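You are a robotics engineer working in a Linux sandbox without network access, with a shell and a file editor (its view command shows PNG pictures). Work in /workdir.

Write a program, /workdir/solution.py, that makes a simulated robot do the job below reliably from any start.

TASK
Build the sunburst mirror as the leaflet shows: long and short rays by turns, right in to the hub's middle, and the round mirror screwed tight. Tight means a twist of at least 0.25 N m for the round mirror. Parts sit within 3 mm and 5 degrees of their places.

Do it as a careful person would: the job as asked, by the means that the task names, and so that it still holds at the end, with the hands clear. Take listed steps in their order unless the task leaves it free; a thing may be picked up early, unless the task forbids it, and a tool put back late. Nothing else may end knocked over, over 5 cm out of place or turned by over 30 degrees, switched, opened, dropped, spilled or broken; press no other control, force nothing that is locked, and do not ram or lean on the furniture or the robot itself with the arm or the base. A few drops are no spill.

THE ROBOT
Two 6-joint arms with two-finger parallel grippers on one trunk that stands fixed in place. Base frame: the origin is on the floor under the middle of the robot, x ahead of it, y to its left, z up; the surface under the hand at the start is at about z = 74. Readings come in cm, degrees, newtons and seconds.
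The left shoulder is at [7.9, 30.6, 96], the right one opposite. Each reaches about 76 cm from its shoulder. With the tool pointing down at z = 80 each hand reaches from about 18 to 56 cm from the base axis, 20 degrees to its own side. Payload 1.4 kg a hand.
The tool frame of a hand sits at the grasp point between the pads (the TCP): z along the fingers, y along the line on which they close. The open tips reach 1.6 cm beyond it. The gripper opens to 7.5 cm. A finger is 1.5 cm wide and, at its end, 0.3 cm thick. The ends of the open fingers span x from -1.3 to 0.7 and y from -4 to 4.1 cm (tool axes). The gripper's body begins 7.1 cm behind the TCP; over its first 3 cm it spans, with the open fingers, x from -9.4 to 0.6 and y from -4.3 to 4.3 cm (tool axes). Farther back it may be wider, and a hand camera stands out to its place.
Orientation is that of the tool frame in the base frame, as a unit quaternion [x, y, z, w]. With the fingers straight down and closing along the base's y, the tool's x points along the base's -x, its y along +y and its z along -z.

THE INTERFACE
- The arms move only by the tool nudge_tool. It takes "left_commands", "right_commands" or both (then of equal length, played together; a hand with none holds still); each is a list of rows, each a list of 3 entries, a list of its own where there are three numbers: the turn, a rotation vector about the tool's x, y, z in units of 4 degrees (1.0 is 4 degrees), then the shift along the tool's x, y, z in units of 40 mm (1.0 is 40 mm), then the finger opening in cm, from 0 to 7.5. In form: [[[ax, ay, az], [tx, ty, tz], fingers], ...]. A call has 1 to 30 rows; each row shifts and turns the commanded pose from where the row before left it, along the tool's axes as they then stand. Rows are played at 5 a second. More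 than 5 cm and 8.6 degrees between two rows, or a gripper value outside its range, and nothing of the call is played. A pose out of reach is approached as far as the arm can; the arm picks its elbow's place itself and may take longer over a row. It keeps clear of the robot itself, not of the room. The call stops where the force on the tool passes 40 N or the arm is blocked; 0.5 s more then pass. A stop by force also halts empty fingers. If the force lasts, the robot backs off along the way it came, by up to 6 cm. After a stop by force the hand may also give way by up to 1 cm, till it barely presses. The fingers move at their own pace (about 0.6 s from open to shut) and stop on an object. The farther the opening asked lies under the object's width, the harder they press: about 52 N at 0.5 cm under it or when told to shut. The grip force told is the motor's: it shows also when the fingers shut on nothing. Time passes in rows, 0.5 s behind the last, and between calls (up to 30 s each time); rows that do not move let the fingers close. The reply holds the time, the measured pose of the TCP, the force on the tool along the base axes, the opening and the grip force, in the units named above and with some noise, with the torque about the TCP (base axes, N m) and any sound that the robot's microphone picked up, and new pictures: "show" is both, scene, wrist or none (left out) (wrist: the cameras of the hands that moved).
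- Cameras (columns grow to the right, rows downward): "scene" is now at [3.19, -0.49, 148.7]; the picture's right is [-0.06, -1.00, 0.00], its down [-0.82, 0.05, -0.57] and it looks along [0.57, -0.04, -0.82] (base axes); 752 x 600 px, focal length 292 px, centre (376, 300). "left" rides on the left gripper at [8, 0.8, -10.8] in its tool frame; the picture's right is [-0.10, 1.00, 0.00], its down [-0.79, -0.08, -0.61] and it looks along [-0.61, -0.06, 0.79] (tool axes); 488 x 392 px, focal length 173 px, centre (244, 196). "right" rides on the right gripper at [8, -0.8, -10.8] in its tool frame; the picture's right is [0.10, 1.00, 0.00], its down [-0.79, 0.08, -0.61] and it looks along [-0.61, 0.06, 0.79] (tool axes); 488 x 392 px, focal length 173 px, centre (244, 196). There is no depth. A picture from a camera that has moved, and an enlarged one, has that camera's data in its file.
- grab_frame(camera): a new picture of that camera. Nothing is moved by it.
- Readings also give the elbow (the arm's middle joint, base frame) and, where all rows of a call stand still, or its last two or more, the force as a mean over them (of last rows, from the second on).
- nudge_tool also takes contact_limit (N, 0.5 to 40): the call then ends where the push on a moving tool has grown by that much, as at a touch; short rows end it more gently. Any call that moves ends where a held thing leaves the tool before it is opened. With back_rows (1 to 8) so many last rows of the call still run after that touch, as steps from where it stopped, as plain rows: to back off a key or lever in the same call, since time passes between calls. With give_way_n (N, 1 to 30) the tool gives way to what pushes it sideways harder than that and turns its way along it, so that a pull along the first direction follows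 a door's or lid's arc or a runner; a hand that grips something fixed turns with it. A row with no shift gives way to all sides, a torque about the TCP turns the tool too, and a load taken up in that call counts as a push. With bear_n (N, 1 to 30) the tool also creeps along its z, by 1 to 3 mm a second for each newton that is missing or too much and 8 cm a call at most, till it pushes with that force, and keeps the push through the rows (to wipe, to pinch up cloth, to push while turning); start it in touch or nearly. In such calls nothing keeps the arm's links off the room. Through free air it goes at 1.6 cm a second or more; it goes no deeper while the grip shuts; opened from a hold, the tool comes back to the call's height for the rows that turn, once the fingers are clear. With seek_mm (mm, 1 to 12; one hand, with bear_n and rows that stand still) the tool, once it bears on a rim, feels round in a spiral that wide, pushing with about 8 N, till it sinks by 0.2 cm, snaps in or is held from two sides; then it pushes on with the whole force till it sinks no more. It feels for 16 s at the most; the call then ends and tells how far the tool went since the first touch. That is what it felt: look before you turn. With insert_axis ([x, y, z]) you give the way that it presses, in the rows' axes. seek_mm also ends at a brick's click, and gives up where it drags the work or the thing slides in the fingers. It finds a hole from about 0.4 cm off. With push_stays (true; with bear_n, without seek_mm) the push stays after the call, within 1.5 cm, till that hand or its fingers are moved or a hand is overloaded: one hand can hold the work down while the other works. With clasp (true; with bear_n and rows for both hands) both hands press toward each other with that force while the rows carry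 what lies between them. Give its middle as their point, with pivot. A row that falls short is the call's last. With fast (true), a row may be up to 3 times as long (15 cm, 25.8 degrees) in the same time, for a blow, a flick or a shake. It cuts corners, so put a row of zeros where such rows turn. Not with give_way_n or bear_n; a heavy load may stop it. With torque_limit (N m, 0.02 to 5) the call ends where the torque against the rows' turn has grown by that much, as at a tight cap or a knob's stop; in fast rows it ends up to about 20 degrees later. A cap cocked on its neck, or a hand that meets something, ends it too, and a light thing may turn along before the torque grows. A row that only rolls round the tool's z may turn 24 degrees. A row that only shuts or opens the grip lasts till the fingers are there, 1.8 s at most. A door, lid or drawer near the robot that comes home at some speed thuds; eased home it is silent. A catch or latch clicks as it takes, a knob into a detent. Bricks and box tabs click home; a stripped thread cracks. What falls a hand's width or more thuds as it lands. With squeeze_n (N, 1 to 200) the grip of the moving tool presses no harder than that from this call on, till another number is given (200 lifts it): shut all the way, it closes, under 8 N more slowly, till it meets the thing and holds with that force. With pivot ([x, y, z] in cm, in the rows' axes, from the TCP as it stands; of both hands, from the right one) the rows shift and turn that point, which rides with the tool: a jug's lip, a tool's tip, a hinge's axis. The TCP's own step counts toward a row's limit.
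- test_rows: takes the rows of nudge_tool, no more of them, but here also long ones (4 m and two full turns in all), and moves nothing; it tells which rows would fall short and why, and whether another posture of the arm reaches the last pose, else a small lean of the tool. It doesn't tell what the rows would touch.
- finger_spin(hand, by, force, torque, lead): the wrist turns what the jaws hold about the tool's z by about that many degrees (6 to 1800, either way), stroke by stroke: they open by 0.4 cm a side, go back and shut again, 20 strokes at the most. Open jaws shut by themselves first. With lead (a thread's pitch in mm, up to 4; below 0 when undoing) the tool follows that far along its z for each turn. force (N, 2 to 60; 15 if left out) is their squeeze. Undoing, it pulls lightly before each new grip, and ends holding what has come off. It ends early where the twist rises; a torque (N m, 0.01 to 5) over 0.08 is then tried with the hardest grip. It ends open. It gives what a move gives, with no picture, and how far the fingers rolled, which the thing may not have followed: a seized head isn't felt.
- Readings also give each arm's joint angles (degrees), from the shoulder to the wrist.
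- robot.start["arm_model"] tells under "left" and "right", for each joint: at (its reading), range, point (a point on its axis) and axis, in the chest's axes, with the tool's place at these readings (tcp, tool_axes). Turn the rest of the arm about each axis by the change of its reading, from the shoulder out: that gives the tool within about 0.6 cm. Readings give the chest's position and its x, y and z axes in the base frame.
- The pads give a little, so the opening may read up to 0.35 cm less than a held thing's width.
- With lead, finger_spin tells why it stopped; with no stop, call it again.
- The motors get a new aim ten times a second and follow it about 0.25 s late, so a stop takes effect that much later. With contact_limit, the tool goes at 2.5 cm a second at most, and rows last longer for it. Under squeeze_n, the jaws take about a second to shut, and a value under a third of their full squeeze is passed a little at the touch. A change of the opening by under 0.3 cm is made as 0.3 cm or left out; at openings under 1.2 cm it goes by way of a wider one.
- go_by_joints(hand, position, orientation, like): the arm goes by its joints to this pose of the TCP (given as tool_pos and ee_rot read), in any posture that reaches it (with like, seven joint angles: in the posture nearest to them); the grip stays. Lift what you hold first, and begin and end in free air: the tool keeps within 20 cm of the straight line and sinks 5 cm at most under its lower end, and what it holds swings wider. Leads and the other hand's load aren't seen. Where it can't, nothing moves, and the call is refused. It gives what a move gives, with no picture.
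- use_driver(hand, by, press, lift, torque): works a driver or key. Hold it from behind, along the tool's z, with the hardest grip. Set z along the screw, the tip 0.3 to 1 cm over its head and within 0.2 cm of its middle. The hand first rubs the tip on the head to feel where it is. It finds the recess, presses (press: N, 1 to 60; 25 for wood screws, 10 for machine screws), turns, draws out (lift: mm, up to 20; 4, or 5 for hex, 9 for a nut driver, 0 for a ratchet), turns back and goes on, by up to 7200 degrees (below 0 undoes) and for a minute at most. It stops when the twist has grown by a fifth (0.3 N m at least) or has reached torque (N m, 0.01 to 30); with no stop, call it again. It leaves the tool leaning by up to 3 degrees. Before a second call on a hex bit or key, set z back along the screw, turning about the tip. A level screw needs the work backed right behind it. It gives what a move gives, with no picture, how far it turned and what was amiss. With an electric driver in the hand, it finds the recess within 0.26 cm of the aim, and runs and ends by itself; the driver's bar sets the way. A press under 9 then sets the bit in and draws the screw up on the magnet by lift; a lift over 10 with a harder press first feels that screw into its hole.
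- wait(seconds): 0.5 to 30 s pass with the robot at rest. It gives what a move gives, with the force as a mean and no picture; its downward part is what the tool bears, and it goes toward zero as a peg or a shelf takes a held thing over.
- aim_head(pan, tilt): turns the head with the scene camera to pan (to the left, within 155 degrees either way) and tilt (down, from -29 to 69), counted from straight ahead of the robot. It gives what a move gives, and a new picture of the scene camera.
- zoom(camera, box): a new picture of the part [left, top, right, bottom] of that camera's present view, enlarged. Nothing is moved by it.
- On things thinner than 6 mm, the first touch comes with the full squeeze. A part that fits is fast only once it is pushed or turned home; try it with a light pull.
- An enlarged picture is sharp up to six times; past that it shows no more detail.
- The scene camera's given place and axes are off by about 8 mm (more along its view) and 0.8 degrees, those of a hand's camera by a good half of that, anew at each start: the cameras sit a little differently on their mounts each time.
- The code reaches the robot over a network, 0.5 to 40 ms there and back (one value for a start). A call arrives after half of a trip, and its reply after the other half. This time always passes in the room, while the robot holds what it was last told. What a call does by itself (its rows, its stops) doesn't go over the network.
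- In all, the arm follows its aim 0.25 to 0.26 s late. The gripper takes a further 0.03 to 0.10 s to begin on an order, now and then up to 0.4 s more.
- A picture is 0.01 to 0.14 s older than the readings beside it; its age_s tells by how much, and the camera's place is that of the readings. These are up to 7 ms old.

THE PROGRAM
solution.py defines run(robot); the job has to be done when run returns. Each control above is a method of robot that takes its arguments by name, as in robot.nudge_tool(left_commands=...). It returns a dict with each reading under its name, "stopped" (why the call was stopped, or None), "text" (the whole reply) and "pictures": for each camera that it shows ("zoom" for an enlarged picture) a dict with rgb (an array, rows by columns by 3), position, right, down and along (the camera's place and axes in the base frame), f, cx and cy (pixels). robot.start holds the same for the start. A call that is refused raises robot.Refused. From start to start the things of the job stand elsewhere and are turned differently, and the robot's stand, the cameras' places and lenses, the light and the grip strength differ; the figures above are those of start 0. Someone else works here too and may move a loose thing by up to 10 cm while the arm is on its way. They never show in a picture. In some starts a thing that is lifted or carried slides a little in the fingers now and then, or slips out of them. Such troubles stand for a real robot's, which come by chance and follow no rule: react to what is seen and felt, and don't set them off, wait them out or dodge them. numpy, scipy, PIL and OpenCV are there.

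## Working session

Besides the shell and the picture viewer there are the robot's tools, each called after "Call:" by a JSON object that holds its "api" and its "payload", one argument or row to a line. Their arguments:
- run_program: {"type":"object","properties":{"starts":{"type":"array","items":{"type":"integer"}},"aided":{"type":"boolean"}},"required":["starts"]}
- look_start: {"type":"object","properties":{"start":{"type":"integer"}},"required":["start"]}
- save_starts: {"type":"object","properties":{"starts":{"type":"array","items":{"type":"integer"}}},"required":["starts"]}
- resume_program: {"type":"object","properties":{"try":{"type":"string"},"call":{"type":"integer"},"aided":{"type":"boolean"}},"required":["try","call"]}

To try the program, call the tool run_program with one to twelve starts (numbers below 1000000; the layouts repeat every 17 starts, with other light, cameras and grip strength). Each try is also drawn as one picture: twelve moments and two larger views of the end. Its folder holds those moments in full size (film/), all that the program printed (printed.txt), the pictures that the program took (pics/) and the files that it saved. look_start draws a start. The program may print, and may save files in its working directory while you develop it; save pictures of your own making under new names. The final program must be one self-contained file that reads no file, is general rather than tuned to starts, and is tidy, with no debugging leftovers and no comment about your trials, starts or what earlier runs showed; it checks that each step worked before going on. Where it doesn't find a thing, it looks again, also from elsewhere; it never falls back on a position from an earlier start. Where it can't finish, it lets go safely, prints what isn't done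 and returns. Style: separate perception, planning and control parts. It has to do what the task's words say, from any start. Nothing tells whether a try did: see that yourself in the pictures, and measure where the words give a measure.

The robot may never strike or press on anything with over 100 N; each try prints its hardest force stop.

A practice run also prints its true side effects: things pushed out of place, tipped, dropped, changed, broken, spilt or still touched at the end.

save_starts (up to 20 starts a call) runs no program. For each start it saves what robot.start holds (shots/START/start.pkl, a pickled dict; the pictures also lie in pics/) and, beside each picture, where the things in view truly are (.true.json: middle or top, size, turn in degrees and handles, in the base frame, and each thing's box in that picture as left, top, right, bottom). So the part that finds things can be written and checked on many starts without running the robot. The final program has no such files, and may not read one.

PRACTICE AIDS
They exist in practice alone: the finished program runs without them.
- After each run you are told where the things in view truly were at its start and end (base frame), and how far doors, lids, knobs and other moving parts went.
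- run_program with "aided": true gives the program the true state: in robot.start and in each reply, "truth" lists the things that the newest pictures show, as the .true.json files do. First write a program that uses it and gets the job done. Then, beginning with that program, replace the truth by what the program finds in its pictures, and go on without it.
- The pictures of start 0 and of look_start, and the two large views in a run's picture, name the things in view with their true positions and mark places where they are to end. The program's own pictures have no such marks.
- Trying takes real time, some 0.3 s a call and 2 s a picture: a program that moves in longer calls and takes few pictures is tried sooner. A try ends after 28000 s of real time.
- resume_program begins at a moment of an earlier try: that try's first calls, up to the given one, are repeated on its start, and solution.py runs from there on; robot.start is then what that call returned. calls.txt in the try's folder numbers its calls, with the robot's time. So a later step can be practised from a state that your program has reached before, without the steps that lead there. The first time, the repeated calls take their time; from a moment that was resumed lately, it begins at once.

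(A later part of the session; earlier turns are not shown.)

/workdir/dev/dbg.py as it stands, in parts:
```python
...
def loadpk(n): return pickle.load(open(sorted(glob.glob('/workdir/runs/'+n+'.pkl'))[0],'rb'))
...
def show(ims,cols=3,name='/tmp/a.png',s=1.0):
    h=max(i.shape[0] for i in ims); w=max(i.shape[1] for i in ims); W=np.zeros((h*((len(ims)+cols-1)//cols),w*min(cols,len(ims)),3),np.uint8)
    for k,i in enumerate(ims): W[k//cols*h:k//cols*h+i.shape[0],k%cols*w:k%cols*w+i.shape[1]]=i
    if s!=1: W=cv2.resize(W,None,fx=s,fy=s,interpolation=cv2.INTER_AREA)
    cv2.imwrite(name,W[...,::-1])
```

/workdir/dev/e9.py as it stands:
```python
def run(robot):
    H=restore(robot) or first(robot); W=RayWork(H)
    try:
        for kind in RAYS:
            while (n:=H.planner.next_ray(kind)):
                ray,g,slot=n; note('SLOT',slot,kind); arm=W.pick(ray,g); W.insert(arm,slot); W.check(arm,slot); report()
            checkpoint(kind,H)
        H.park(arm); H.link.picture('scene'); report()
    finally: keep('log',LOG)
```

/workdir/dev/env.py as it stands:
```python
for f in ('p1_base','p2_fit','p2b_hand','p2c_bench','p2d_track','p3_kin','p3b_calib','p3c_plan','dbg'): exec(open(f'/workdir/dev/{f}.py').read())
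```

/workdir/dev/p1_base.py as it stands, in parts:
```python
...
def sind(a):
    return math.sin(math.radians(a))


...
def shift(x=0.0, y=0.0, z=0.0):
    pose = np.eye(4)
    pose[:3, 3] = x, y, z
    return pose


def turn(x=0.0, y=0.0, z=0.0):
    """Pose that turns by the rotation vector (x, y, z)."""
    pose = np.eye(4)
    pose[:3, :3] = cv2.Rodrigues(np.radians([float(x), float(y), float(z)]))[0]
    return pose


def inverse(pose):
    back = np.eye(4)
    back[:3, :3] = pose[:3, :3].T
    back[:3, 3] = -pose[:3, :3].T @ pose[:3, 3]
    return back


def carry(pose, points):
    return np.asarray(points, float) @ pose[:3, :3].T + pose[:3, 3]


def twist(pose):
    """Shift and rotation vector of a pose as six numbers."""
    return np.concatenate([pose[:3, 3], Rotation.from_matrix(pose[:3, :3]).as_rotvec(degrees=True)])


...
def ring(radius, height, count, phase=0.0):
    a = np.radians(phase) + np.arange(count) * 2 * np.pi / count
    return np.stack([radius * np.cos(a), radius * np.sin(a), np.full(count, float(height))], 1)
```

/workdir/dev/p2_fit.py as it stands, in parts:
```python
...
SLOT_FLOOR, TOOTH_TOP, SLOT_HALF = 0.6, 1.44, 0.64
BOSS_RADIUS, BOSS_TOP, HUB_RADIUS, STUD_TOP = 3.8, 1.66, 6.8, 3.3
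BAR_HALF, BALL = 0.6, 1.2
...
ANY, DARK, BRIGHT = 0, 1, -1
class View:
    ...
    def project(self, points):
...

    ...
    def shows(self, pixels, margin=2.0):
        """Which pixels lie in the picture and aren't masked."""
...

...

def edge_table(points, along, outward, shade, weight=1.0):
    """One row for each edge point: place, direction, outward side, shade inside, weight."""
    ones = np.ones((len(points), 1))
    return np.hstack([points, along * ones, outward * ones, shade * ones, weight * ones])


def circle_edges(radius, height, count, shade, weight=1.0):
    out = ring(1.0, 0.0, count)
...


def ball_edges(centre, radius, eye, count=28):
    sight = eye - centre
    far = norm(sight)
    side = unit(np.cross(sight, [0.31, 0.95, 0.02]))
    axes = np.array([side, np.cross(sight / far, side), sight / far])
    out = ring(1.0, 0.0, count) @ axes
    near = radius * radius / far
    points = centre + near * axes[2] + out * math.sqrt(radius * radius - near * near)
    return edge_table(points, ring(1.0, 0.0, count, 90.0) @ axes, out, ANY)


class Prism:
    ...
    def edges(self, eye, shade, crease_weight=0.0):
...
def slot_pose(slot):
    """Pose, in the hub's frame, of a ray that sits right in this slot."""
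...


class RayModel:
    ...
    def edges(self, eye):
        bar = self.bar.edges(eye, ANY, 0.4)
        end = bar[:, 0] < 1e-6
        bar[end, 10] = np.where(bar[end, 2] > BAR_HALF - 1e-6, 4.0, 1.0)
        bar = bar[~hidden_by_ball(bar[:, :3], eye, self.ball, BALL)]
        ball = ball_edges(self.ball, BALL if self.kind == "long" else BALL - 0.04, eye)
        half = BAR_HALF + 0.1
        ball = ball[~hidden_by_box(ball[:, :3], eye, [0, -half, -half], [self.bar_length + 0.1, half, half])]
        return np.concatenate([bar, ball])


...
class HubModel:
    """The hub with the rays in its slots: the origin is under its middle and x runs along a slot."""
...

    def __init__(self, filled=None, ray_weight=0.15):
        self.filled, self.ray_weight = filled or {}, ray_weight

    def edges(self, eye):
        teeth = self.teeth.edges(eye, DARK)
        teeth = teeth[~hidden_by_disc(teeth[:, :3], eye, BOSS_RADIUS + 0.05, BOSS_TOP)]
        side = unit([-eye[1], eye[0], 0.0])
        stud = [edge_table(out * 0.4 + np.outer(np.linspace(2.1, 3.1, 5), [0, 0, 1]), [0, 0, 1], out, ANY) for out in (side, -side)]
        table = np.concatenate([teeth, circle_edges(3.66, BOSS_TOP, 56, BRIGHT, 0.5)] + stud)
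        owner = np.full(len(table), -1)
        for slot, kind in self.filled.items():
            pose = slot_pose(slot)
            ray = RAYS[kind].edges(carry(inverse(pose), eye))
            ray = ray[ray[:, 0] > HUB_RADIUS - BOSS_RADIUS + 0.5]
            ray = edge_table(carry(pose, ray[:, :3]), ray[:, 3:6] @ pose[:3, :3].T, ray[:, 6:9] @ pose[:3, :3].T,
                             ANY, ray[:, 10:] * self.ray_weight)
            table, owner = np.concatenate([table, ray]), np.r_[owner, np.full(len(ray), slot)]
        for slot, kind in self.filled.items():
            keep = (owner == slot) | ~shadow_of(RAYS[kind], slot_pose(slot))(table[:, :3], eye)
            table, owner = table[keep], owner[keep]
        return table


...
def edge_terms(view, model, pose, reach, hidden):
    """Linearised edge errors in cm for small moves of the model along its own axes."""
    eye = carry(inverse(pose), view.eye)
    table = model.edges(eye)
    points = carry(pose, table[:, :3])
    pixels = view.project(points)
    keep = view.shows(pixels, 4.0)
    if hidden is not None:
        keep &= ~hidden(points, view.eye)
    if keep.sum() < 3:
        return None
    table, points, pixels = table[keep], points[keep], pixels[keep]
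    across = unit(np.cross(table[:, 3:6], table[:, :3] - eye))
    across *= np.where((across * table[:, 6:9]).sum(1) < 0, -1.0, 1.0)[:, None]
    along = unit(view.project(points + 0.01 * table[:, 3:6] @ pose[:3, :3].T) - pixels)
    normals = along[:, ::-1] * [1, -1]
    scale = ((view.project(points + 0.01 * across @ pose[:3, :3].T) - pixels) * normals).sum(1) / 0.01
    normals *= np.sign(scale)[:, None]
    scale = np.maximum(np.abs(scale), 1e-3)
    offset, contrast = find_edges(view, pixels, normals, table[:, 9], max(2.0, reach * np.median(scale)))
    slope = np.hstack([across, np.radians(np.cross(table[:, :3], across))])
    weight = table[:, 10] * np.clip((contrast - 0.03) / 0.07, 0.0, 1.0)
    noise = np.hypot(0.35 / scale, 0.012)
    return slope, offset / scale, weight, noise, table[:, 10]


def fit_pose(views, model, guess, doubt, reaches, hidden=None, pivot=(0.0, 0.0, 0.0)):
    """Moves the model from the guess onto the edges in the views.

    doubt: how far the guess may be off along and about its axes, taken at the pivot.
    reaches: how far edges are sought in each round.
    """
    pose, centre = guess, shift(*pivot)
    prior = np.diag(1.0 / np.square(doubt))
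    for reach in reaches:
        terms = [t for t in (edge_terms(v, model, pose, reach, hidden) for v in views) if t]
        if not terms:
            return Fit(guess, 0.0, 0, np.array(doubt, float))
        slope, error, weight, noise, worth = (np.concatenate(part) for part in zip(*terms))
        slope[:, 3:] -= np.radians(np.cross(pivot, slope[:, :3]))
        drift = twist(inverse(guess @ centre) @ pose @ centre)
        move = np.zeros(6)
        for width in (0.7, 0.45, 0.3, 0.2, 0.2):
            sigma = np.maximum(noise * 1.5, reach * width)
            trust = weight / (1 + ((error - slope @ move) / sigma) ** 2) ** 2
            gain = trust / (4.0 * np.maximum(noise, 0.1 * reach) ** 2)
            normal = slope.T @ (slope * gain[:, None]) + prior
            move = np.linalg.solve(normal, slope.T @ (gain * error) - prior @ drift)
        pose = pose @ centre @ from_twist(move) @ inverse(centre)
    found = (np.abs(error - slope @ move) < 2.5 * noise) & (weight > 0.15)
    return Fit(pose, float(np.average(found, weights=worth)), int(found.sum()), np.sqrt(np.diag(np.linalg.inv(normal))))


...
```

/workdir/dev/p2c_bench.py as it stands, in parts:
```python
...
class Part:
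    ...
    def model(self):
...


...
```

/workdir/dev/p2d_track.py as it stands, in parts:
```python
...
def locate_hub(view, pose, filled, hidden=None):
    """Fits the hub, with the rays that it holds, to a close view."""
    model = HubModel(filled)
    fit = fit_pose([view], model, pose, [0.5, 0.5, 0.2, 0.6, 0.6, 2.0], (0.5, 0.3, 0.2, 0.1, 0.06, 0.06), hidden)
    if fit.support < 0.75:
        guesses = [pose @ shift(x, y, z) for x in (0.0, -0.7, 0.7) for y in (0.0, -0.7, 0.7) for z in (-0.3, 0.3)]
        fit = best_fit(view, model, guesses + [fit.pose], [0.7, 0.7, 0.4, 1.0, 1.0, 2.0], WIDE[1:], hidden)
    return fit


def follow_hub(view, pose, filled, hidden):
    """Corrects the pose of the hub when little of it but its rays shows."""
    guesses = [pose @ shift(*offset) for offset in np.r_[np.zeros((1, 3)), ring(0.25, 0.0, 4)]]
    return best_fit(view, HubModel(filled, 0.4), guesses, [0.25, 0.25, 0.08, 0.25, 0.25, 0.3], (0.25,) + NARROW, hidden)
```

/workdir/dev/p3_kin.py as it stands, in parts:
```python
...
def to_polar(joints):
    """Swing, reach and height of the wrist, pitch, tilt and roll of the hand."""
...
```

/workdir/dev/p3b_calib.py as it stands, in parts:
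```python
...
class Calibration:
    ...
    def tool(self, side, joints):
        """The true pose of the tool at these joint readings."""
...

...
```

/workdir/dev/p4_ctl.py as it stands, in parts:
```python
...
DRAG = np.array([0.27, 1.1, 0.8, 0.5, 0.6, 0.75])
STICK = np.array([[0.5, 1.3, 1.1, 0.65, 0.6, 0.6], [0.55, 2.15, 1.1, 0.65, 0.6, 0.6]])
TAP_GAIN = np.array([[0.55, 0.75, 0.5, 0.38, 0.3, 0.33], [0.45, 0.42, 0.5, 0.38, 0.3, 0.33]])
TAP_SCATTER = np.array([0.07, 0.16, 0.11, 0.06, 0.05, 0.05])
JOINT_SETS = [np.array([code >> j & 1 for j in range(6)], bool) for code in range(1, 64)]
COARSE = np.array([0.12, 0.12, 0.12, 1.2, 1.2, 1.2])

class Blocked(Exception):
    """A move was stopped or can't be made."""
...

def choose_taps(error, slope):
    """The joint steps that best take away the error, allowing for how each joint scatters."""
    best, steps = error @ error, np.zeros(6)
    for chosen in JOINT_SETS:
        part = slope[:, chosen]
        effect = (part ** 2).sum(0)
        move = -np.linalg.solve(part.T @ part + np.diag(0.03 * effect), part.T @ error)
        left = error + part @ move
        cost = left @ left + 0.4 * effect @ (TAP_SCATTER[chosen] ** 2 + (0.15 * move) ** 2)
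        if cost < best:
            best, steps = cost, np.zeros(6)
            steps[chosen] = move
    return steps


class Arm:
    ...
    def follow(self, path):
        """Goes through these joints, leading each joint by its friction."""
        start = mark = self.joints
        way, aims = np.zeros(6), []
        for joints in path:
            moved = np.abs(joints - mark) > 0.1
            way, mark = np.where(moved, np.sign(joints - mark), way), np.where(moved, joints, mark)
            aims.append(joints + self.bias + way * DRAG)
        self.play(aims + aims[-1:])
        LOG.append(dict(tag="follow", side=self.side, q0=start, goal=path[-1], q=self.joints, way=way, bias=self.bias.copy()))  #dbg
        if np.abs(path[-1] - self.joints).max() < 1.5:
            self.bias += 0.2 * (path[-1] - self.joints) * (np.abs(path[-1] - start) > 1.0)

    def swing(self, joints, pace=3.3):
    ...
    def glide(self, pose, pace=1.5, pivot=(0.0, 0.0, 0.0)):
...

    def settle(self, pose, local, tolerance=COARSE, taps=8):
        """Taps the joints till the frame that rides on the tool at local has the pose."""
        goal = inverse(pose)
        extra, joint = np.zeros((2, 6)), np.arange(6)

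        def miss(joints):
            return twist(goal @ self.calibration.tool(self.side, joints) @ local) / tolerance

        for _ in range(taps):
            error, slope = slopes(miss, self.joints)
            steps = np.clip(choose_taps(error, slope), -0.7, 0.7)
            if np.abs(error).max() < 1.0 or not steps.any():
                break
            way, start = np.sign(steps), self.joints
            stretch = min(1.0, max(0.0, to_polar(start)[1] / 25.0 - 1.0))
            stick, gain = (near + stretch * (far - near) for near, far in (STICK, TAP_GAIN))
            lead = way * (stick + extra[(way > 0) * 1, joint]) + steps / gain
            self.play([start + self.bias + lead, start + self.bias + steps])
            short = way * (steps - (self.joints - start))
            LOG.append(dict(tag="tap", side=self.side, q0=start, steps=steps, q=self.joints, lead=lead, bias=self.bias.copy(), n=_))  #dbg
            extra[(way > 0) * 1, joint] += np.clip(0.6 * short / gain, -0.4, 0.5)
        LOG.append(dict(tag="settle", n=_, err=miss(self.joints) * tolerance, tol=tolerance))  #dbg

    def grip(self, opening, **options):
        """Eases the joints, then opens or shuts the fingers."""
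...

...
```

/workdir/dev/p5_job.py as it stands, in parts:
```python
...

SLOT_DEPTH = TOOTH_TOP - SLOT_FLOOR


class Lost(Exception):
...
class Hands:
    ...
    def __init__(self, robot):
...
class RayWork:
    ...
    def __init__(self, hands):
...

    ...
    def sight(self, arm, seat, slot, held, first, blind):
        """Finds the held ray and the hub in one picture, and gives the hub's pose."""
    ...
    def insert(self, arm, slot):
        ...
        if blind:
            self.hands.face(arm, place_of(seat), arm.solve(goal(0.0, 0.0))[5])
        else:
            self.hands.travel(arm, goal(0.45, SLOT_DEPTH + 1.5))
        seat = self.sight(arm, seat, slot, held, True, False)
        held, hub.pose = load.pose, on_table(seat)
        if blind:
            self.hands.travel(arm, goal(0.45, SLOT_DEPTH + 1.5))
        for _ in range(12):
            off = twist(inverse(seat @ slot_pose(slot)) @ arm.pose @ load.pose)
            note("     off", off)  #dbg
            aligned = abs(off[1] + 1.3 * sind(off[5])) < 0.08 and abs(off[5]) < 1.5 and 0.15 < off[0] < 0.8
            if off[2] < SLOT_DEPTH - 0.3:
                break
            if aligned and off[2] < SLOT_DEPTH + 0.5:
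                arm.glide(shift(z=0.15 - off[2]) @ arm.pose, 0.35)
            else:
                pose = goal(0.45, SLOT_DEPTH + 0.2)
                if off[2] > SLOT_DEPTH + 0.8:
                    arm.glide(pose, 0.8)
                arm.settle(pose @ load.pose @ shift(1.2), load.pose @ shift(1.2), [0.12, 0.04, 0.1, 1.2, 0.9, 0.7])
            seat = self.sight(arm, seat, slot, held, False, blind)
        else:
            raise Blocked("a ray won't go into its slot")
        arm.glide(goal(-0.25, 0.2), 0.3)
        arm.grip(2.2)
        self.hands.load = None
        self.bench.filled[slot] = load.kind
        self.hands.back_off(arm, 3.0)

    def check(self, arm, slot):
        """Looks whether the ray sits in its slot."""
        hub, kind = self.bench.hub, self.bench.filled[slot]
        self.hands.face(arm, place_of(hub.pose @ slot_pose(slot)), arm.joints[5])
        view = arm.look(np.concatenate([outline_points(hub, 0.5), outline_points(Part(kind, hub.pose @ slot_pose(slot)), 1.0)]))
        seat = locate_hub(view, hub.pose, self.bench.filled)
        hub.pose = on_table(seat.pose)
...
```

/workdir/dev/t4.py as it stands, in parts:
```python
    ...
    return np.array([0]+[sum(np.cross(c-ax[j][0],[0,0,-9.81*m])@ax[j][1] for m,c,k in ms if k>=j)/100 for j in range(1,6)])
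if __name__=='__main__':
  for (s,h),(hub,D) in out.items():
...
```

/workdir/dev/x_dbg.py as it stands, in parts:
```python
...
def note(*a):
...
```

```bash
cd /workdir/dev; tail -n +17 ../runs/018_start0/notes.txt | sed 's/  */ /g' | cut -c1-150
```

```text
[110 181s v7] held [-0.04 0.01 0.06 0.12 0.35 -0.02] 0.94 39 hub [ 0.02 -0.19 0.07 0.07 -0.02 0.25] 0.93 112
[110 181s v7] off [ 0.59 -0.06 1.02 0.24 0.49 -0.16]
[112 183s v8] held [-0.05 0.01 0.09 0.17 0.34 0.1 ] 0.96 42 hub [ 0.02 0.09 -0.06 0.06 0.01 -0.09] 0.98 114
[112 183s v8] off [ 0.58 0.01 0.37 0.71 0.5 -0.01]
[118 190s v9] check 0.86 [-0.02 -0. -0.02 0.16 0.07 -0.46] 1.00 62
[118 190s v9] TRUE hub [40.1, -6.5, 75.6] 120.00 gaps 69:-0.06 -137:0.01
[118 190s v9] SLOT 0 long
[120 194s v10] ray ('left', True, 0.0) 0.00 3.60 [ 0.27 -0.2 -0.21 1.45 -0.13 0.1 ] 0.98 95
[123 198s v10] width 1.09 [-0.09 0.03 0.07 0.31 -0.1 0.22]
[126 204s v11] held [-0.04 0.01 0.03 0.19 0.2 0.21] 0.95 55 hub [-0.03 0.09 -0.01 -0.05 -0.21 0.07] 0.82 175
[127 206s v11] off [ 0.29 -0.08 2.71 -0.26 0.32 0.46]
[130 209s v12] held [-0.01 0.02 0. 0.14 -0.01 -0.24] 0.81 44 hub [ 0.17 -0.06 -0.11 0.02 0.13 0.29] 0.67 127
[130 209s v12] off [ 0.25 0.05 1.22 -0.11 0.05 -0.58]
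[132 211s v13] held [-0. 0.04 0. 0.27 0.06 -0.33] 0.93 53 hub [-0.12 0.04 -0.08 0.13 0.13 0.18] 0.73 94
[132 211s v13] off [ 0.45 0.05 0.28 -0.39 -0.21 -1.01]
[138 218s v14] check 0.83 [ 0.02 -0.01 -0.01 0.09 0.01 0.15] 0.83 33
[138 218s v14] TRUE hub [40.1, -6.5, 75.6] 120.00 gaps 69:-0.06 -137:0.01 120:-0.04
[138 218s v14] SLOT 2 long
[140 222s v15] ray ('left', True, 0.0) 0.00 3.60 [ 0.31 -0.27 -0.15 -0.1 0.15 0.12] 0.97 91
[143 226s v15] width 1.09 [-0.08 -0.01 -0.02 -0.08 -0.25 0.4 ]
[146 232s v16] held [-0.05 0.03 0.06 0.25 -0.03 -0.09] 0.93 54 hub [-0.03 -0.03 0.04 0.06 -0.15 0.14] 0.86 172
[147 235s v16] off [ 0.43 0.15 2.57 0.34 -0.01 0.37]
[151 238s v17] held [-0.01 -0.01 0. 0.04 -0.13 -0.02] 0.86 48 hub [ 0.17 -0.15 -0.19 0.05 0.29 0.16] 0.82 243
[151 238s v17] off [ 0.45 0.21 1.21 0.26 -0.57 -0.12]
[154 240s v18] held [-0.01 0. 0.01 0.05 -0.13 -0.06] 0.88 50 hub [-0.02 -0.09 0. -0.07 0.06 0.15] 0.81 232
[154 240s v18] off [ 0.53 0.06 1.09 -0.06 -0.46 -0.18]
[156 242s v19] held [ 0. 0.01 0.03 0.22 -0.13 -0.07] 0.91 53 hub [ 0.01 0.04 -0.05 0. 0.06 -0.1 ] 0.83 233
[156 242s v19] off [ 0.43 0.13 0.47 0.22 -0.2 -0.16]
[162 250s v20] check 0.79 [ 0.03 -0.02 -0. 0.15 0.01 -0.83] 0.84 25
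[162 250s v20] TRUE hub [40.1, -6.5, 75.6] 120.00 gaps 69:-0.06 -137:0.01 120:-0.04 171:-0.08
[162 250s v20] SLOT 10 long
[164 254s v21] ray ('left', False, 26.0) 0.00 3.60 [ 0.35 -0.27 -0.22 -0.07 -0.98 0.05] 0.87 89
[170 260s v21] width 1.11 [ 0.03 -0. 0.04 0.24 -0.11 0.1 ]
[173 266s v22] held [ 0.01 -0.03 0.02 0.12 -0.55 -0.02] 0.86 38 hub [-0.01 0.14 0.03 -0.03 -0.22 -0.25] 0.94 110
[173 266s v22] off [ 0.33 0.15 2.52 -0.08 -0.45 -0.02]
[183 275s v23] held [-0.03 -0.01 0.02 0.12 0.7 0.33] 0.95 48 hub [-0.01 -0.13 0.07 -0.05 0.12 0.27] 0.90 110
[183 275s v23] off [0.19 0.17 0.79 0.45 0.85 0.17]
[187 278s v24] held [-0.01 -0. -0.01 0.12 0.74 -0.01] 0.92 42 hub [ 0.03 -0.04 -0.01 0.05 0.02 0.06] 0.89 109
[187 278s v24] off [ 0.48 -0.07 0.96 0.05 0.27 -0.26]
[189 280s v25] held [-0.05 -0. 0.03 0.09 0.73 0.42] 0.90 45 hub [-0. 0.05 -0.06 -0.03 -0.1 -0.02] 0.89 113
[189 280s v25] off [0.38 0.01 0.17 0.08 0.31 0.11]
[195 287s v26] check 0.77 [ 0.03 0.03 -0.02 -0.11 0.13 -0.27] 0.97 112
[195 287s v26] TRUE hub [40.1, -6.5, 75.6] 120.00 gaps 69:-0.06 -137:0.01 120:-0.04 171:0.01 17:0.03
[195 287s v26] SLOT 6 long
[197 291s v27] ray ('left', False, 31.0) 0.00 3.60 [ 0.38 -0.26 -0.05 -0.04 -0.68 0.2 ] 0.93 95
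[202 296s v27] width 1.11 [ 0.1 0.02 0.01 -0.32 -0.21 0.13]
[206 306s v28] held [ 0. -0.02 0.01 -0.09 0.68 -0.31] 0.95 46 hub [-0.11 0.19 0.02 -0.05 0. -0.43] 0.87 110
[206 306s v28] off [0.5 0.17 2.84 0.27 0.35 0.23]
[212 312s v29] held [-0.08 0.01 0.07 -0.15 0.13 -0.13] 0.91 37 hub [ 0.03 -0.27 0.04 0.13 0.07 0.36] 0.89 112
[212 312s v29] off [ 0.42 -0.21 0.96 -0.58 -0.12 -0.39]
[216 315s v30] held [-0.08 0.01 0.07 -0.08 0.33 -0.18] 0.92 36 hub [ 0.03 -0.01 0.01 -0.02 -0.07 -0.02] 0.88 108
[216 315s v30] off [ 0.5 0.03 1. 0.11 -0.06 0.04]
[218 317s v31] held [-0.22 0.01 0.02 0.13 -0.1 0.02] 0.88 40 hub [ 0.01 0.04 -0.09 0.01 -0.05 -0.08] 0.86 103
[218 317s v31] off [ 0.57 0.18 0.76 0.77 -1.06 0.27]
[224 321s v32] held [-0.07 0.02 0.06 -0.09 0.36 -0.2 ] 0.91 38 hub [-0.05 0.03 0.08 -0.09 0.07 -0.01] 0.88 107
[224 321s v32] off [ 0.54 0.01 1.06 -0.12 -0.09 -0.06]
[226 323s v33] held [-0.08 -0. 0.07 0.09 0.39 0.1 ] 0.94 39 hub [ 0.06 0. -0.05 0.06 -0.07 0.02] 0.87 105
[226 323s v33] off [ 0.75 0.15 0.81 0.49 -0.58 0.25]
[232 328s v34] held [-0.07 0.02 0.06 -0.04 0.26 -0.2 ] 0.94 36 hub [-0.06 -0.03 0.07 -0.04 0.07 -0.02] 0.89 108
[232 328s v34] off [ 0.36 -0.03 0.98 0.15 -0.11 -0.21]
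[234 329s v35] held [-0.07 0.02 0.07 0.02 0.41 -0.29] 0.89 35 hub [ 0.05 0. -0.09 0.08 -0.05 0.05] 0.86 104
[234 329s v35] off [ 0.62 0.17 0.95 0.72 -0.55 -0.28]
[236 330s v36] held [-0.08 0.01 0.07 0.1 0.21 0.13] 0.91 39 hub [-0.04 -0.03 0.08 -0.07 0.01 0.02] 0.88 107
[236 330s v36] off [ 0.42 -0.05 0.91 0.2 -0.32 0.58]
[238 332s v37] held [-0.2 0. 0.01 0.03 -0.1 0.04] 0.89 36 hub [ 0.04 0.03 -0.05 0.02 -0.02 0.03] 0.87 105
[238 332s v37] off [ 0.44 0.05 0.68 0.41 -1.06 0.46]
[240 334s v38] held [ 0.01 0. 0.01 -0.11 0.16 -0.04] 0.89 36 hub [-0.02 0.01 -0. 0.03 0.04 -0.06] 0.87 106
[240 334s v38] off [ 0.71 0.05 0.58 0.34 -0.98 0.34]
[242 335s v39] held [-0.03 0. 0.05 0.14 0.13 0.12] 0.92 43 hub [-0. -0.01 -0. -0. -0.02 0.05] 0.88 105
[242 335s v39] off [ 0.65 0.01 0.44 0.56 -1.15 0.46]
[248 343s v40] check 0.75 [-0.06 -0.04 -0.02 0.5 0.19 -0.23] 0.75 49
[248 343s v40] TRUE hub [40.1, -6.5, 75.6] 120.00 gaps 69:-0.06 -137:0.01 120:-0.04 171:0.01 17:0.03 -86:-0.08
[248 343s v40] SLOT 8 long
[250 350s v41] ray ('left', False, 31.0) 0.00 3.60 [ 0.43 -0.3 -0.07 0.17 -0.73 0.2 ] 0.90 92
[256 356s v41] width 1.11 [ 0.08 0. 0.14 -0.01 0.04 -0.01]
[259 364s v42] held [ 0.02 0. 0.02 0.06 -0.1 -0.28] 0.83 36 hub [-0.02 0.04 0.02 0.04 -0.02 -0.18] 0.78 99
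[259 364s v42] off [ 0.44 -0.06 2.75 -0.05 -0.14 -0.25]
[263 367s v43] held [-0.06 -0.01 0.06 0.17 -0.01 -0.05] 0.82 34 hub [ 0.02 -0.29 0.08 -0.12 0.01 0.37] 0.75 98
[263 367s v43] off [ 0.38 -0.28 1.08 -0.65 -0.26 -0.51]
[265 369s v44] held [-0.08 -0.01 0.06 0.16 -0.09 0.03] 0.83 33 hub [-0. 0.04 0. 0.05 0.01 -0.07] 0.77 97
[265 369s v44] off [ 0.44 0.03 1.1 0.4 -0.58 0.22]
[267 371s v45] held [-0.03 -0.01 0.02 0.1 -0.25 -0.1 ] 0.83 33 hub [ 0.05 -0.01 -0.07 0. -0.14 0.08] 0.78 97
[267 371s v45] off [ 0.86 -0.04 0.77 0.07 -1.59 0.03]
[271 374s v46] held [-0.08 -0.01 0.06 0.18 -0.03 -0.12] 0.83 32 hub [-0.03 -0.02 0.05 -0.02 0.1 -0.01] 0.77 97
[271 374s v46] off [ 0.46 0. 1.05 0.33 -0.16 -0.03]
[273 376s v47] held [-0.05 -0.02 0.04 0.18 -0.08 -0.09] 0.85 35 hub [ 0.05 0.03 -0.07 -0.05 -0.1 0.04] 0.79 97
[273 376s v47] off [ 0.7 -0.03 0.49 0.16 -0.87 -0. ]
[279 383s v48] check 0.73 [ 0.05 0.01 -0.01 -0.99 0.11 0.23] 0.97 72
[279 383s v48] TRUE hub [40.1, -6.5, 75.6] 120.00 gaps 69:-0.06 -137:0.01 120:-0.04 171:0.01 17:0.03 -86:-0.08 -34:0.11
[279 383s v48] checkpoint long
[279 383s v48] SLOT 7 short
[283 397s v49] ray ('right', False, 0.0) 0.00 3.60 [ 0.06 0.22 -0.21 -0.11 -0.19 0.29] 0.82 66
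[287 402s v49] width 1.09 [-0.06 -0.09 0.05 0.11 0.15 0.16]
[290 408s v50] held [ 0.1 0. -0.01 0.09 -0.03 0.09] 0.96 37 hub [ 0.23 0.28 -0.09 0.04 0.18 0.09] 0.69 102
[290 408s v50] off [0.5 0.33 2.65 0.36 0.5 0.62]
[293 412s v51] held [ 0. -0.02 -0.01 0.21 -0.21 0.32] 0.94 38 hub [-0.08 0.01 0.01 0.08 0.02 -0.15] 0.72 96
[293 412s v51] off [ 0.47 0.03 1.07 0.48 -0.59 0.4 ]
[295 414s v52] held [-0.01 -0.01 0. 0.2 -0.35 0.23] 0.98 40 hub [ 0.05 0.02 -0.03 0. 0.01 0.06] 0.75 96
[295 414s v52] off [ 0.45 0.01 0.26 0.49 -0.74 0.33]
[301 421s v53] check 0.61 [-0.01 0. -0.01 0.03 -0.04 0.15] 0.84 58
[301 421s v53] TRUE hub [40.1, -6.5, 75.6] 120.00 gaps 69:-0.06 -137:0.01 -60:-0.00 120:-0.04 171:0.01 17:0.03 -86:-0.08 -34:0.11
[301 421s v53] SLOT 13 short
[303 425s v54] ray ('right', False, 0.0) 0.00 3.60 [ 0.13 0.28 -0.11 3.08 0.18 0.12] 0.77 60
[308 431s v54] width 1.09 [-0.08 0.05 -0.05 -0.06 -0.15 0.01]
[312 441s v55] held [-0.01 0. -0.01 0.07 -0.71 0.16] 0.92 37 hub [ 0.21 0. 0.03 -0.04 0.03 0.54] 0.73 102
[312 441s v55] off [ 0.67 -0.13 2.46 0.2 -1.66 -0.14]
[315 444s v56] held [-0. 0. 0.01 0.13 -0.14 0.19] 0.96 40 hub [-0.04 0.02 0.09 0.05 -0.04 -0.21] 0.70 95
[315 444s v56] off [ 0.46 -0.01 1.01 0.25 -0.32 0.25]
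[317 447s v57] held [ 0.01 0.01 -0.02 0.22 -0.36 0.16] 0.95 40 hub [-0.02 0.01 -0.11 -0.04 -0.02 -0.01] 0.72 97
[317 447s v57] off [ 0.66 -0.19 0.8 -0.08 -0.89 0.24]
[321 451s v58] held [ 0.01 0.01 -0.03 0.26 -0.31 0.28] 0.98 42 hub [-0.08 -0.03 0.07 -0.02 -0.01 -0.06] 0.73 97
[321 451s v58] off [ 0.49 0.03 0.91 0.13 -0.16 0.12]
[323 453s v59] held [ 0. -0. -0.02 0.24 -0.28 0.24] 0.96 41 hub [ 0.03 0.03 -0.04 0.02 0.02 0.06] 0.75 96
[323 453s v59] off [ 0.46 0.03 0.38 0. -0.22 0.05]
[329 461s v60] check 0.64 [-0. -0.01 -0.01 -0.01 0.01 -0.13] 0.87 59
[329 461s v60] TRUE hub [40.0, -6.5, 75.6] 120.00 gaps 69:-0.02 -137:-0.06 -59:0.05 120:-0.09 94:0.12 171:-0.08 17:0.13 -85:-0.07 -34:0.20
[329 461s v60] SLOT 9 short
[332 469s v61] ray ('right', False, 8.0) 0.00 3.60 [ 0.26 0.37 -0.13 -0.18 -1.04 -0.1 ] 0.82 66
[338 476s v61] width 1.09 [ 0.03 -0.13 0.05 0.01 0.2 -0.01]
[341 482s v62] held [-0.04 -0.03 -0.08 0.13 -0.37 0.29] 0.94 38 hub [-0. 0.04 -0.07 0.01 0.05 0.09] 0.54 70
[341 482s v62] off [ 0.38 -0.01 2.55 0.26 -0.53 0.34]
[346 488s v63] held [ 0.02 0. -0.05 -0.07 -0.26 0.29] 0.98 38 hub [-0.05 -0.02 0.04 -0.3 0.08 -0.14] 0.59 66
[346 488s v63] off [ 0.47 0.07 0.85 -0.53 0.21 0.42]
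[348 490s v64] held [ 0.02 0. -0.03 -0.07 -0.23 0.23] 0.98 38 hub [-0.04 0.04 -0.09 0.01 0.1 -0.01] 0.58 68
[348 490s v64] off [ 0.61 0.17 0.74 -0.27 0.02 0.34]
[354 496s v65] held [ 0.01 0. -0.02 -0.1 -0.16 0.31] 0.96 38 hub [-0.02 -0.05 0.09 0.05 -0.02 -0.09] 0.54 64
[354 496s v65] off [ 0.43 0.01 0.98 -0.64 0.15 0.09]
[356 498s v66] held [ 0.01 0.01 -0.03 -0.04 -0.18 0.22] 0.98 39 hub [ 0.01 0.07 -0.05 0.09 0.02 0.03] 0.56 63
[356 498s v66] off [ 0.55 0.09 0.64 -0.29 -0.23 -0.03]
[365 507s v67] held [ 0.01 0.01 -0.02 -0.09 -0.15 0.28] 0.96 38 hub [ 0. -0.05 0.06 0.01 -0.18 -0.13] 0.57 67
[365 507s v67] off [ 0.54 -0.01 1.09 -0.66 -0.26 0.13]
[367 509s v68] held [ 0.01 0.01 -0.03 -0.08 -0.21 0.2 ] 0.96 38 hub [-0.05 0.05 -0.08 0.07 0.09 0.07] 0.58 65
[367 509s v68] off [ 0.65 0.06 0.6 -0.5 -0.58 0.01]
[369 512s v69] held [ 0.03 0.02 -0.05 -0.04 -0.34 0.13] 0.96 37 hub [ 0.13 0. 0.02 -0.17 0.16 0.13] 0.60 64
[369 512s v69] off [ 0.65 0.03 0.05 -0.35 -0.79 -0.08]
[375 519s v70] check 0.55 [ 0.24 -0.01 -0.03 -0. 0.23 -0.48] 0.85 60
[375 519s v70] TRUE hub [40.0, -6.5, 75.6] 120.00 gaps 69:-0.02 -137:-0.06 -59:0.05 120:-0.09 94:0.12 171:-0.08 -9:0.30 17:0.13 -85:-0.07 -34:0.20
[375 519s v70] SLOT 11 short
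[377 525s v71] ray ('right', False, 8.0) 0.00 3.60 [ 0.25 0.35 -0.06 1.59 -0.82 -0.01] 0.76 59
[380 528s v71] width 1.09 [ 0.07 -0.05 -0.05 -0.34 0.24 -0.05]
[383 536s v72] held [-0.05 0.01 -0.11 0.23 -0.54 0.21] 0.98 40 hub [0.23 0.09 0.05 0.01 0.39 0.08] 0.44 58
```

```bash
cd /workdir/dev; cat > t22.py <<'E'
exec(open('env.py').read())
import sys
def terms_img(v,model,pose,hidden=None,s=1.5):
    im=cv2.resize(v.rgb,None,fx=s,fy=s,interpolation=cv2.INTER_CUBIC)
    eye=carry(inverse(pose),v.eye); table=model.edges(eye); P=carry(pose,table[:,:3]); px=v.project(P); keep=v.shows(px,4.0)
    if hidden is not None: keep&=~hidden(P,v.eye)
    sl,err,w,noise,worth=edge_terms(v,model,pose,.06,hidden); ok=(abs(err)<2.5*noise)&(w>.15*worth)
    for u,o in zip(px[keep],ok): cv2.circle(im,tuple(np.round((u*s-.5)*16).astype(int).tolist()),22,(0,255,0) if o else (255,0,0),-1,cv2.LINE_AA,4)
    return im
if __name__=='__main__':
    F={k:'long' for k in range(0,14,2)}; ims=[]
    for n,f in((63,{**F,7:'short',13:'short'}),(70,{**F,7:'short',13:'short',9:'short'}),(72,{**F,7:'short',13:'short',9:'short'}),(18,{12:'long',4:'long',0:'long'})):
        v=rv_('018_start0',n); fit=locate_hub(v,shift(40.55,-6.55,74)@turn(z=120),f); print(fit.support,twist(fit.pose)); ims.append(terms_img(v,HubModel(f),fit.pose))
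    show(ims,2)
E
python t22.py
cat > t23.py <<'E'
exec(open('env.py').read())
import sys
L=[]
for r in sys.argv[1:]: L+=loadpk(r+'/log')
T=[l for l in L if l['tag']=='tap']; S=[l for l in L if l['tag']=='settle']; print(len(T),'taps; settles',len(S),np.bincount([s['n'] for s in S]))
for j in range(6):
    for lo,hi in((0,35),(35,46),(46,70)):
        for sg in (1,-1):
            D=np.array([(sg*l['steps'][j],sg*(l['q']-l['q0'])[j],sg*(l['lead']+l['bias'])[j]) for l in T if sg*l['steps'][j]>0 and lo<=to_polar(l['q0'])[1]<hi])
            if len(D)>5:
                k=np.polyfit(D[:,2],D[:,1],1); print(j+1,lo,sg,len(D),'want %.2f got %.2f sd %.2f | gain %.2f stick %.2f sd %.2f'%(D[:,0].mean(),D[:,1].mean(),(D[:,1]-D[:,0]).std(),k[0],-k[1]/k[0],np.std(D[:,1]-np.polyval(k,D[:,2]))))
    D=np.array([(l['q']-l['q0'])[j] for l in T if l['steps'][j]==0]); print('   idle',j+1,len(D),D.mean().round(3),D.std().round(3))
F=[l for l in L if l['tag']=='follow']
for j in range(6):
    o=[]
    for lo,hi in((.1,.5),(.5,2),(2,500)):
        for sg in(1,-1):
            D=np.array([(l['q']-l['goal'])[j]*sg for l in F if lo<sg*(l['goal']-l['q0'])[j]<hi and l['way'][j]==sg])
            if len(D)>3: o.append('%g%+d: %.2f(%.2f)'%(lo,sg,np.median(D),1.5*np.median(abs(D-np.median(D)))))
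    print('F',j+1,' '.join(o),'bias',np.percentile([l['bias'][j] for l in F],[10,90]))
E
python t23.py 018_start0
```

```text
0.55470737913486 [ 40.48  -6.47  73.97  -0.29  -0.31 120.23]
0.5482661668228679 [ 40.57  -6.54  73.93   0.14  -0.26 119.97]
0.43684710351377026 [ 40.41  -6.38  74.03  -0.15   0.36 120.31]
0.24721878862793562 [ 40.68  -6.44  73.81  -0.23   0.03 120.33]
90 taps; settles 32 [3 7 6 8 1 3 2 2]
   idle 1 83 0.002 0.052
2 46 -1 10 want 0.32 got 0.22 sd 0.21 | gain 0.54 stick 2.80 sd 0.16
   idle 2 71 -0.006 0.053
3 46 1 19 want 0.43 got 0.49 sd 0.45 | gain 0.10 stick -3.06 sd 0.38
3 46 -1 20 want 0.36 got 0.40 sd 0.34 | gain 0.20 stick 0.19 sd 0.35
   idle 3 43 -0.019 0.152
4 46 1 34 want 0.40 got 0.44 sd 0.31 | gain 0.21 stick -0.22 sd 0.29
4 46 -1 27 want 0.24 got 0.39 sd 0.21 | gain 0.37 stick -0.02 sd 0.22
   idle 4 19 -0.022 0.102
5 46 1 21 want 0.22 got 0.29 sd 0.17 | gain 0.53 stick 0.80 sd 0.09
5 46 -1 37 want 0.21 got 0.20 sd 0.10 | gain 0.37 stick 0.75 sd 0.10
   idle 5 20 0.011 0.04
6 0 1 6 want 0.13 got 0.07 sd 0.04 | gain 0.36 stick 0.80 sd 0.03
6 46 1 19 want 0.14 got 0.11 sd 0.07 | gain 0.30 stick 0.79 sd 0.08
6 46 -1 14 want 0.18 got 0.13 sd 0.05 | gain 0.29 stick 0.73 sd 0.09
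   idle 6 44 -0.0 0.033
F 1 0.1+1: -0.06(0.17) 0.5+1: -0.08(0.09) 0.5-1: 0.03(0.10) 2+1: 0.05(0.13) 2-1: 0.03(0.14) bias [-0.15  0.16]
F 2 0.1+1: -0.21(0.37) 0.5+1: -0.45(0.28) 0.5-1: -0.57(0.29) 2+1: -0.21(0.34) 2-1: -0.26(0.37) bias [-0.31 -0.01]
F 3 0.1+1: 0.11(0.25) 0.5+1: 0.10(0.53) 0.5-1: 0.06(0.17) 2+1: 0.11(0.54) 2-1: -0.07(0.64) bias [-0.61  0.1 ]
F 4 0.5+1: -0.15(0.74) 0.5-1: -0.04(0.27) 2+1: 0.04(0.38) 2-1: 0.08(0.26) bias [-0.24  0.37]
F 5 0.1+1: 0.25(0.28) 0.1-1: -0.03(0.26) 0.5+1: -0.06(0.30) 0.5-1: -0.06(0.17) 2+1: -0.03(0.05) 2-1: 0.08(0.13) bias [-0.09  0.08]
F 6 0.1+1: 0.23(0.10) 0.1-1: 0.16(0.06) 0.5+1: 0.12(0.08) 0.5-1: 0.17(0.17) 2+1: 0.11(0.19) 2-1: 0.18(0.15) bias [-0.09  0.15]
```

View /tmp/a.png

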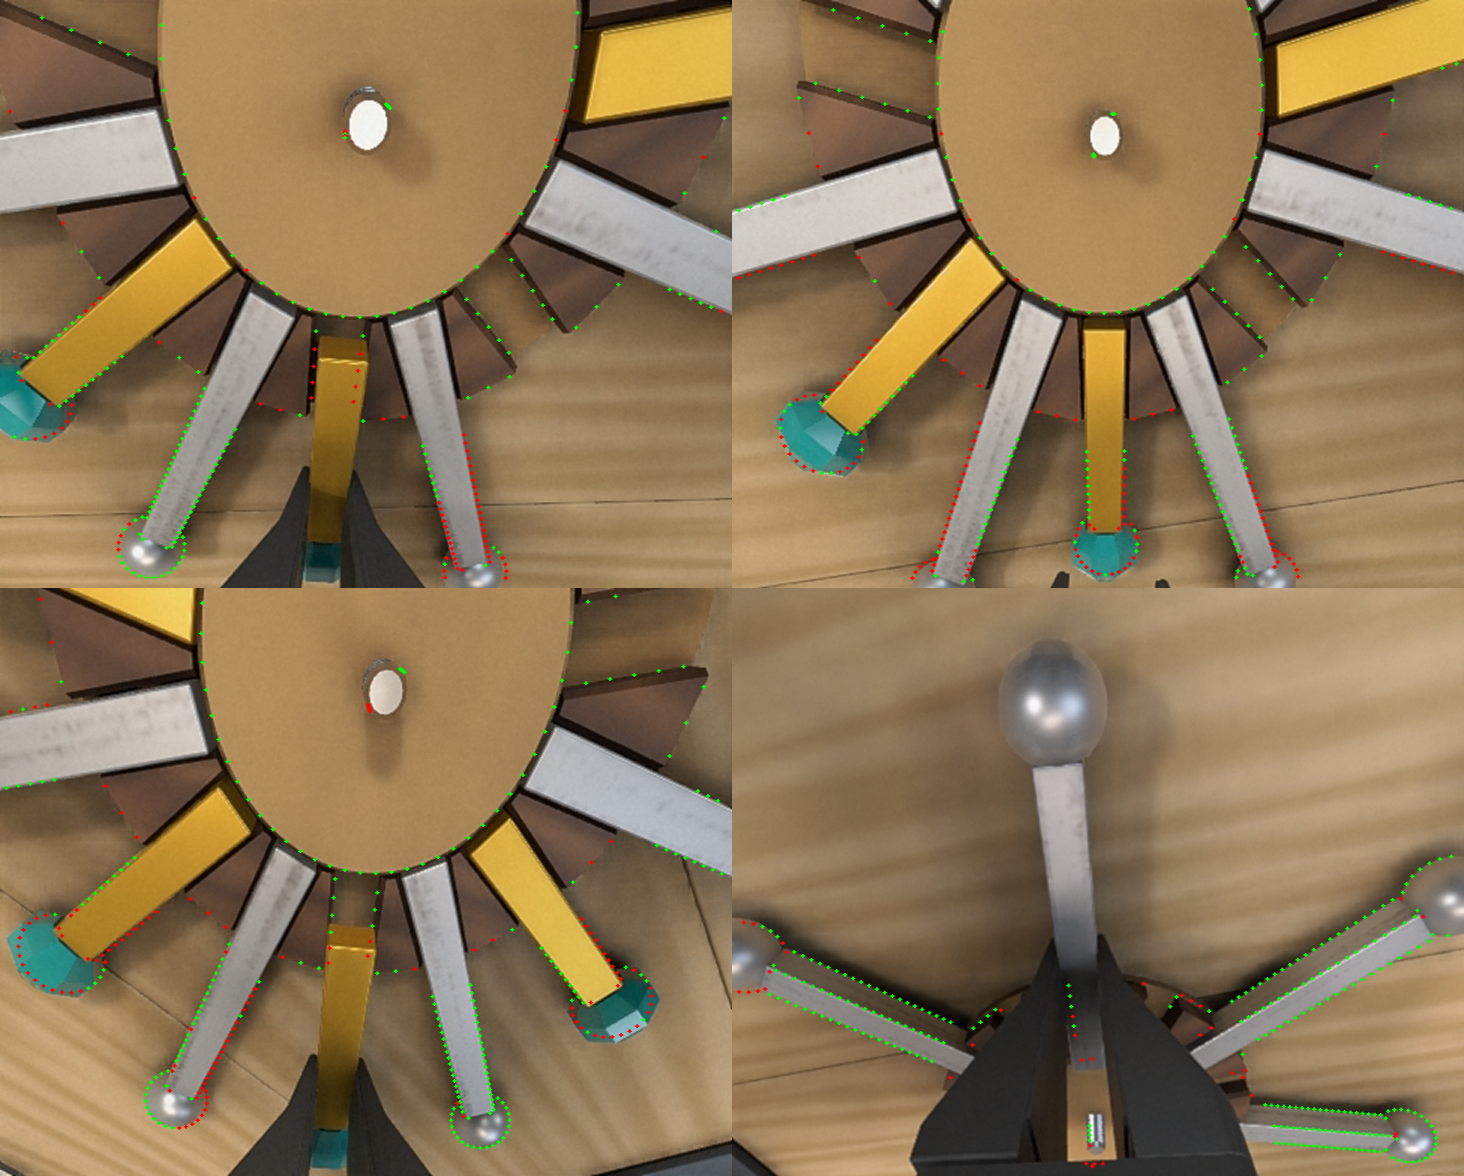

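```bash
cd /workdir/dev; python - <<'E'
s=open('p2_fit.py').read()
s=s.replace('''def edge_table(points, along, outward, shade, weight=1.0):
    """One row for each edge point: place, direction, outward side, shade inside, weight."""
    ones = np.ones((len(points), 1))
    return np.hstack([points, along * ones, outward * ones, shade * ones, weight * ones])
''','''def edge_table(points, along, outward, shade, weight=1.0, slack=0.012):
    """One row for each edge point: place, direction, outward side, shade inside, weight, slack."""
    ones = np.ones((len(points), 1))
    return np.hstack([points] + [column * ones for column in (along, outward, shade, weight, slack)])
''')
s=s.replace("def ball_edges(centre, radius, eye, count=28):","def ball_edges(centre, radius, eye, slack, count=28):").replace("ring(1.0, 0.0, count, 90.0) @ axes, out, ANY)","ring(1.0, 0.0, count, 90.0) @ axes, out, ANY, slack=slack)")
s=s.replace('''        ball = ball_edges(self.ball, BALL if self.kind == "long" else BALL - 0.04, eye)
''','''        facets = 0.04 if self.kind == "short" else 0.0
        ball = ball_edges(self.ball, BALL - facets, eye, 0.012 + facets)
''')
s=s.replace('''    def __init__(self, filled=None, ray_weight=0.15):
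        self.filled, self.ray_weight = filled or {}, ray_weight
''','''    def __init__(self, filled=None):
        self.filled = filled or {}
''')
s=s.replace('''            ray = ray[ray[:, 0] > HUB_RADIUS - BOSS_RADIUS + 0.5]
            ray = edge_table(carry(pose, ray[:, :3]), ray[:, 3:6] @ pose[:3, :3].T, ray[:, 6:9] @ pose[:3, :3].T,
                             ANY, ray[:, 10:] * self.ray_weight)
''','''            outside = np.maximum(ray[:, :1] - (HUB_RADIUS - BOSS_RADIUS), 0.0)
            slack = 0.025 + 0.01 * outside + 0.08 * (np.abs(ray[:, 3:4]) < 0.999)
            keep = (ray[:, 0] > 0.4) & ((outside[:, 0] > 0.5) | (ray[:, 2] > 0))
            ray = edge_table(carry(pose, ray[:, :3]), ray[:, 3:6] @ pose[:3, :3].T, ray[:, 6:9] @ pose[:3, :3].T,
                             ANY, ray[:, 10:11] * np.where(outside > 0, 0.35, 0.7), slack)[keep]
''')
s=s.replace('''    weight = table[:, 10] * np.clip((contrast - 0.03) / 0.07, 0.0, 1.0)
    noise = np.hypot(0.35 / scale, 0.012)
    return slope, offset / scale, weight, noise, table[:, 10]
''','''    clear = np.clip((contrast - 0.03) / 0.07, 0.0, 1.0)
    return slope, offset / scale, clear, np.hypot(0.35 / scale, table[:, 11]), table[:, 10]
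''')
s=s.replace("slope, error, weight, noise, worth = (","slope, error, clear, noise, weight = (").replace("trust = weight / (1 + ((error","trust = clear * weight / (1 + ((error")
s=s.replace("& (weight > 0.15)","& (clear > 0.15)").replace("weights=worth","weights=weight")
s=s.replace('''        stud = [edge_table(out * 0.4 + np.outer(np.linspace(2.1, 3.1, 5), [0, 0, 1]), [0, 0, 1], out, ANY) for out in (side, -side)]
        table = np.concatenate([teeth, circle_edges(3.66, BOSS_TOP, 56, BRIGHT, 0.5)] + stud)
''','''        shaft = np.outer(np.linspace(2.1, 3.1, 5), [0, 0, 1])
        stud = [edge_table(shaft + 0.39 * out, [0, 0, 1], out, ANY, 0.5, 0.03) for out in (side, -side)]
        table = np.concatenate([teeth, circle_edges(3.66, BOSS_TOP, 56, BRIGHT, 0.5)] + stud)
''')
open('p2_fit.py','w').write(s)
s=open('p2d_track.py').read().replace("HubModel(filled, 0.4)","HubModel(filled)"); open('p2d_track.py','w').write(s)
s=open('t22.py').read().replace("(w>.15*worth)","(w>.15)"); open('t22.py','w').write(s)

s=open('p4_ctl.py').read()
a=s.index('DRAG = '); b=s.index('TAP_SCATTER')
s=s[:a]+'''FRICTION = {"drag": ([0.27, 0.8, 0.8, 0.5, 0.6, 0.6], [0.27, 1.5, 0.8, 0.5, 0.6, 0.6]),
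            "stick": ([0.5, 1.3, 1.1, 0.65, 0.65, 0.7], [0.55, 2.25, 1.05, 0.5, 0.6, 0.7]),
            "gain": ([0.55, 0.75, 0.5, 0.38, 0.35, 0.33], [0.45, 0.45, 0.5, 0.42, 0.35, 0.33])}
'''+s[b:]
s=s.replace("TAP_SCATTER = np.array([0.07, 0.16, 0.11, 0.06, 0.05, 0.05])","TAP_SCATTER = np.array([0.07, 0.16, 0.2, 0.09, 0.06, 0.05])")
s=s.replace('''def choose_taps(''','''def friction(name, joints):
    """A figure of each joint's friction, which changes from the folded to the stretched arm."""
    folded, stretched = np.array(FRICTION[name])
    return folded + (stretched - folded) * np.clip(to_polar(joints)[1] / 25.0 - 1.0, 0.0, 1.0)


def choose_taps(''')
s=s.replace("way * DRAG)",'way * friction("drag", joints))')
s=s.replace('''            stretch = min(1.0, max(0.0, to_polar(start)[1] / 25.0 - 1.0))
            stick, gain = (near + stretch * (far - near) for near, far in (STICK, TAP_GAIN))
''','''            stick, gain = friction("stick", start), friction("gain", start)
''')
s=s.replace('''    def settle(''','''    def arc(self, point):
        """How a point of the tool moves for each degree of the shoulder alone."""
        return carry(self.calibration.tool(self.side, self.joints + SHOULDER), point) - carry(self.pose, point)

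    def dip(self, depth, point):
        """Lowers a point of the tool by the shoulder alone: the stuck joints keep it on its arc."""
        goal = self.joints + SHOULDER * depth / -self.arc(point)[2]
        for _ in range(3):
            start = self.joints
            self.follow([start + share * (goal - start) * SHOULDER for share in (0.35, 0.6, 0.8, 1.0)])
            if (goal - self.joints) @ SHOULDER < 0.25 or (self.joints - start) @ SHOULDER < 0.1:
                break

    def settle(''')
s=s.replace("COARSE = ","SHOULDER = np.eye(6)[1]\nCOARSE = ")
s=s.replace('''        if np.abs(path[-1] - self.joints).max() < 1.5:
            self.bias += 0.2 * (path[-1] - self.joints) * (np.abs(path[-1] - start) > 1.0)
''','''        if np.abs(path[-1] - start).max() > 6.0 and np.abs(path[-1] - self.joints).max() < 1.5:
            self.bias += 0.15 * (path[-1] - self.joints) * (np.abs(path[-1] - start) > 1.0)
''')
open('p4_ctl.py','w').write(s)

s=open('p5_job.py').read()
a=s.index('        for _ in range(12):\n            off'); b=s.index('        arm.grip(2.2)')
s=s[:a]+'''        for _ in range(12):
            place, end = seat @ slot_pose(slot), carry(load.pose, [1.2, 0.0, 0.0])
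            off = twist(inverse(place) @ arm.pose @ load.pose)
            if off[2] < SLOT_DEPTH - 0.35:
                break
            slant = arm.arc(end) @ place[:3, :3]
            slant /= slant[2]
            entry = off[:3] - slant * (off[2] - ENTRY)
            note("     off", off, entry)  #dbg
            if off[2] < ENTRY + 0.6 and abs(entry[1] + 1.3 * sind(off[5])) < 0.08 and abs(off[5]) < 1.5 and 0.25 < entry[0] < 0.8:
                arm.dip(off[2] - 0.15, end)
            else:
                pose = shift(*place[:3, :3] @ slant * 0.3) @ goal(0.5, ENTRY)
                if off[2] > ENTRY + 0.9:
                    arm.glide(shift(z=0.1) @ pose, 0.8)
                arm.settle(pose @ load.pose @ shift(1.2), load.pose @ shift(1.2), [0.15, 0.04, 0.12, 1.2, 1.0, 0.7])
            seat = self.sight(arm, seat, slot, held, False, blind)
        else:
            raise Blocked("a ray won't go into its slot")
        for beyond in (0.25, 0.4, 0.6):
            note("     in", off)  #dbg
            arm.glide(goal(-beyond, 0.15), 0.3)
            seat = self.sight(arm, seat, slot, held, False, blind)
            off = twist(inverse(seat @ slot_pose(slot)) @ arm.pose @ load.pose)
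            if off[0] < 0.1:
                break
        note("     end", off)  #dbg
'''+s[b:]
s=s.replace("SLOT_DEPTH = TOOTH_TOP - SLOT_FLOOR\n","SLOT_DEPTH = TOOTH_TOP - SLOT_FLOOR\nENTRY = SLOT_DEPTH - 0.1\n")
open('p5_job.py','w').write(s)
E
python t22.py; CP=017_start0/cp_hub ./build.sh e9lib.py e9.py
```

```text
0.867590027700831 [ 40.48  -6.47  73.97  -0.32  -0.18 120.17]
0.9022088784044607 [ 40.57  -6.54  73.93  -0.11  -0.11 119.97]
0.8571097730430756 [ 40.42  -6.38  74.01   0.06   0.09 120.28]
0.8211744616260317 [ 40.61  -6.47  73.86  -0.13   0.09 120.24]
```

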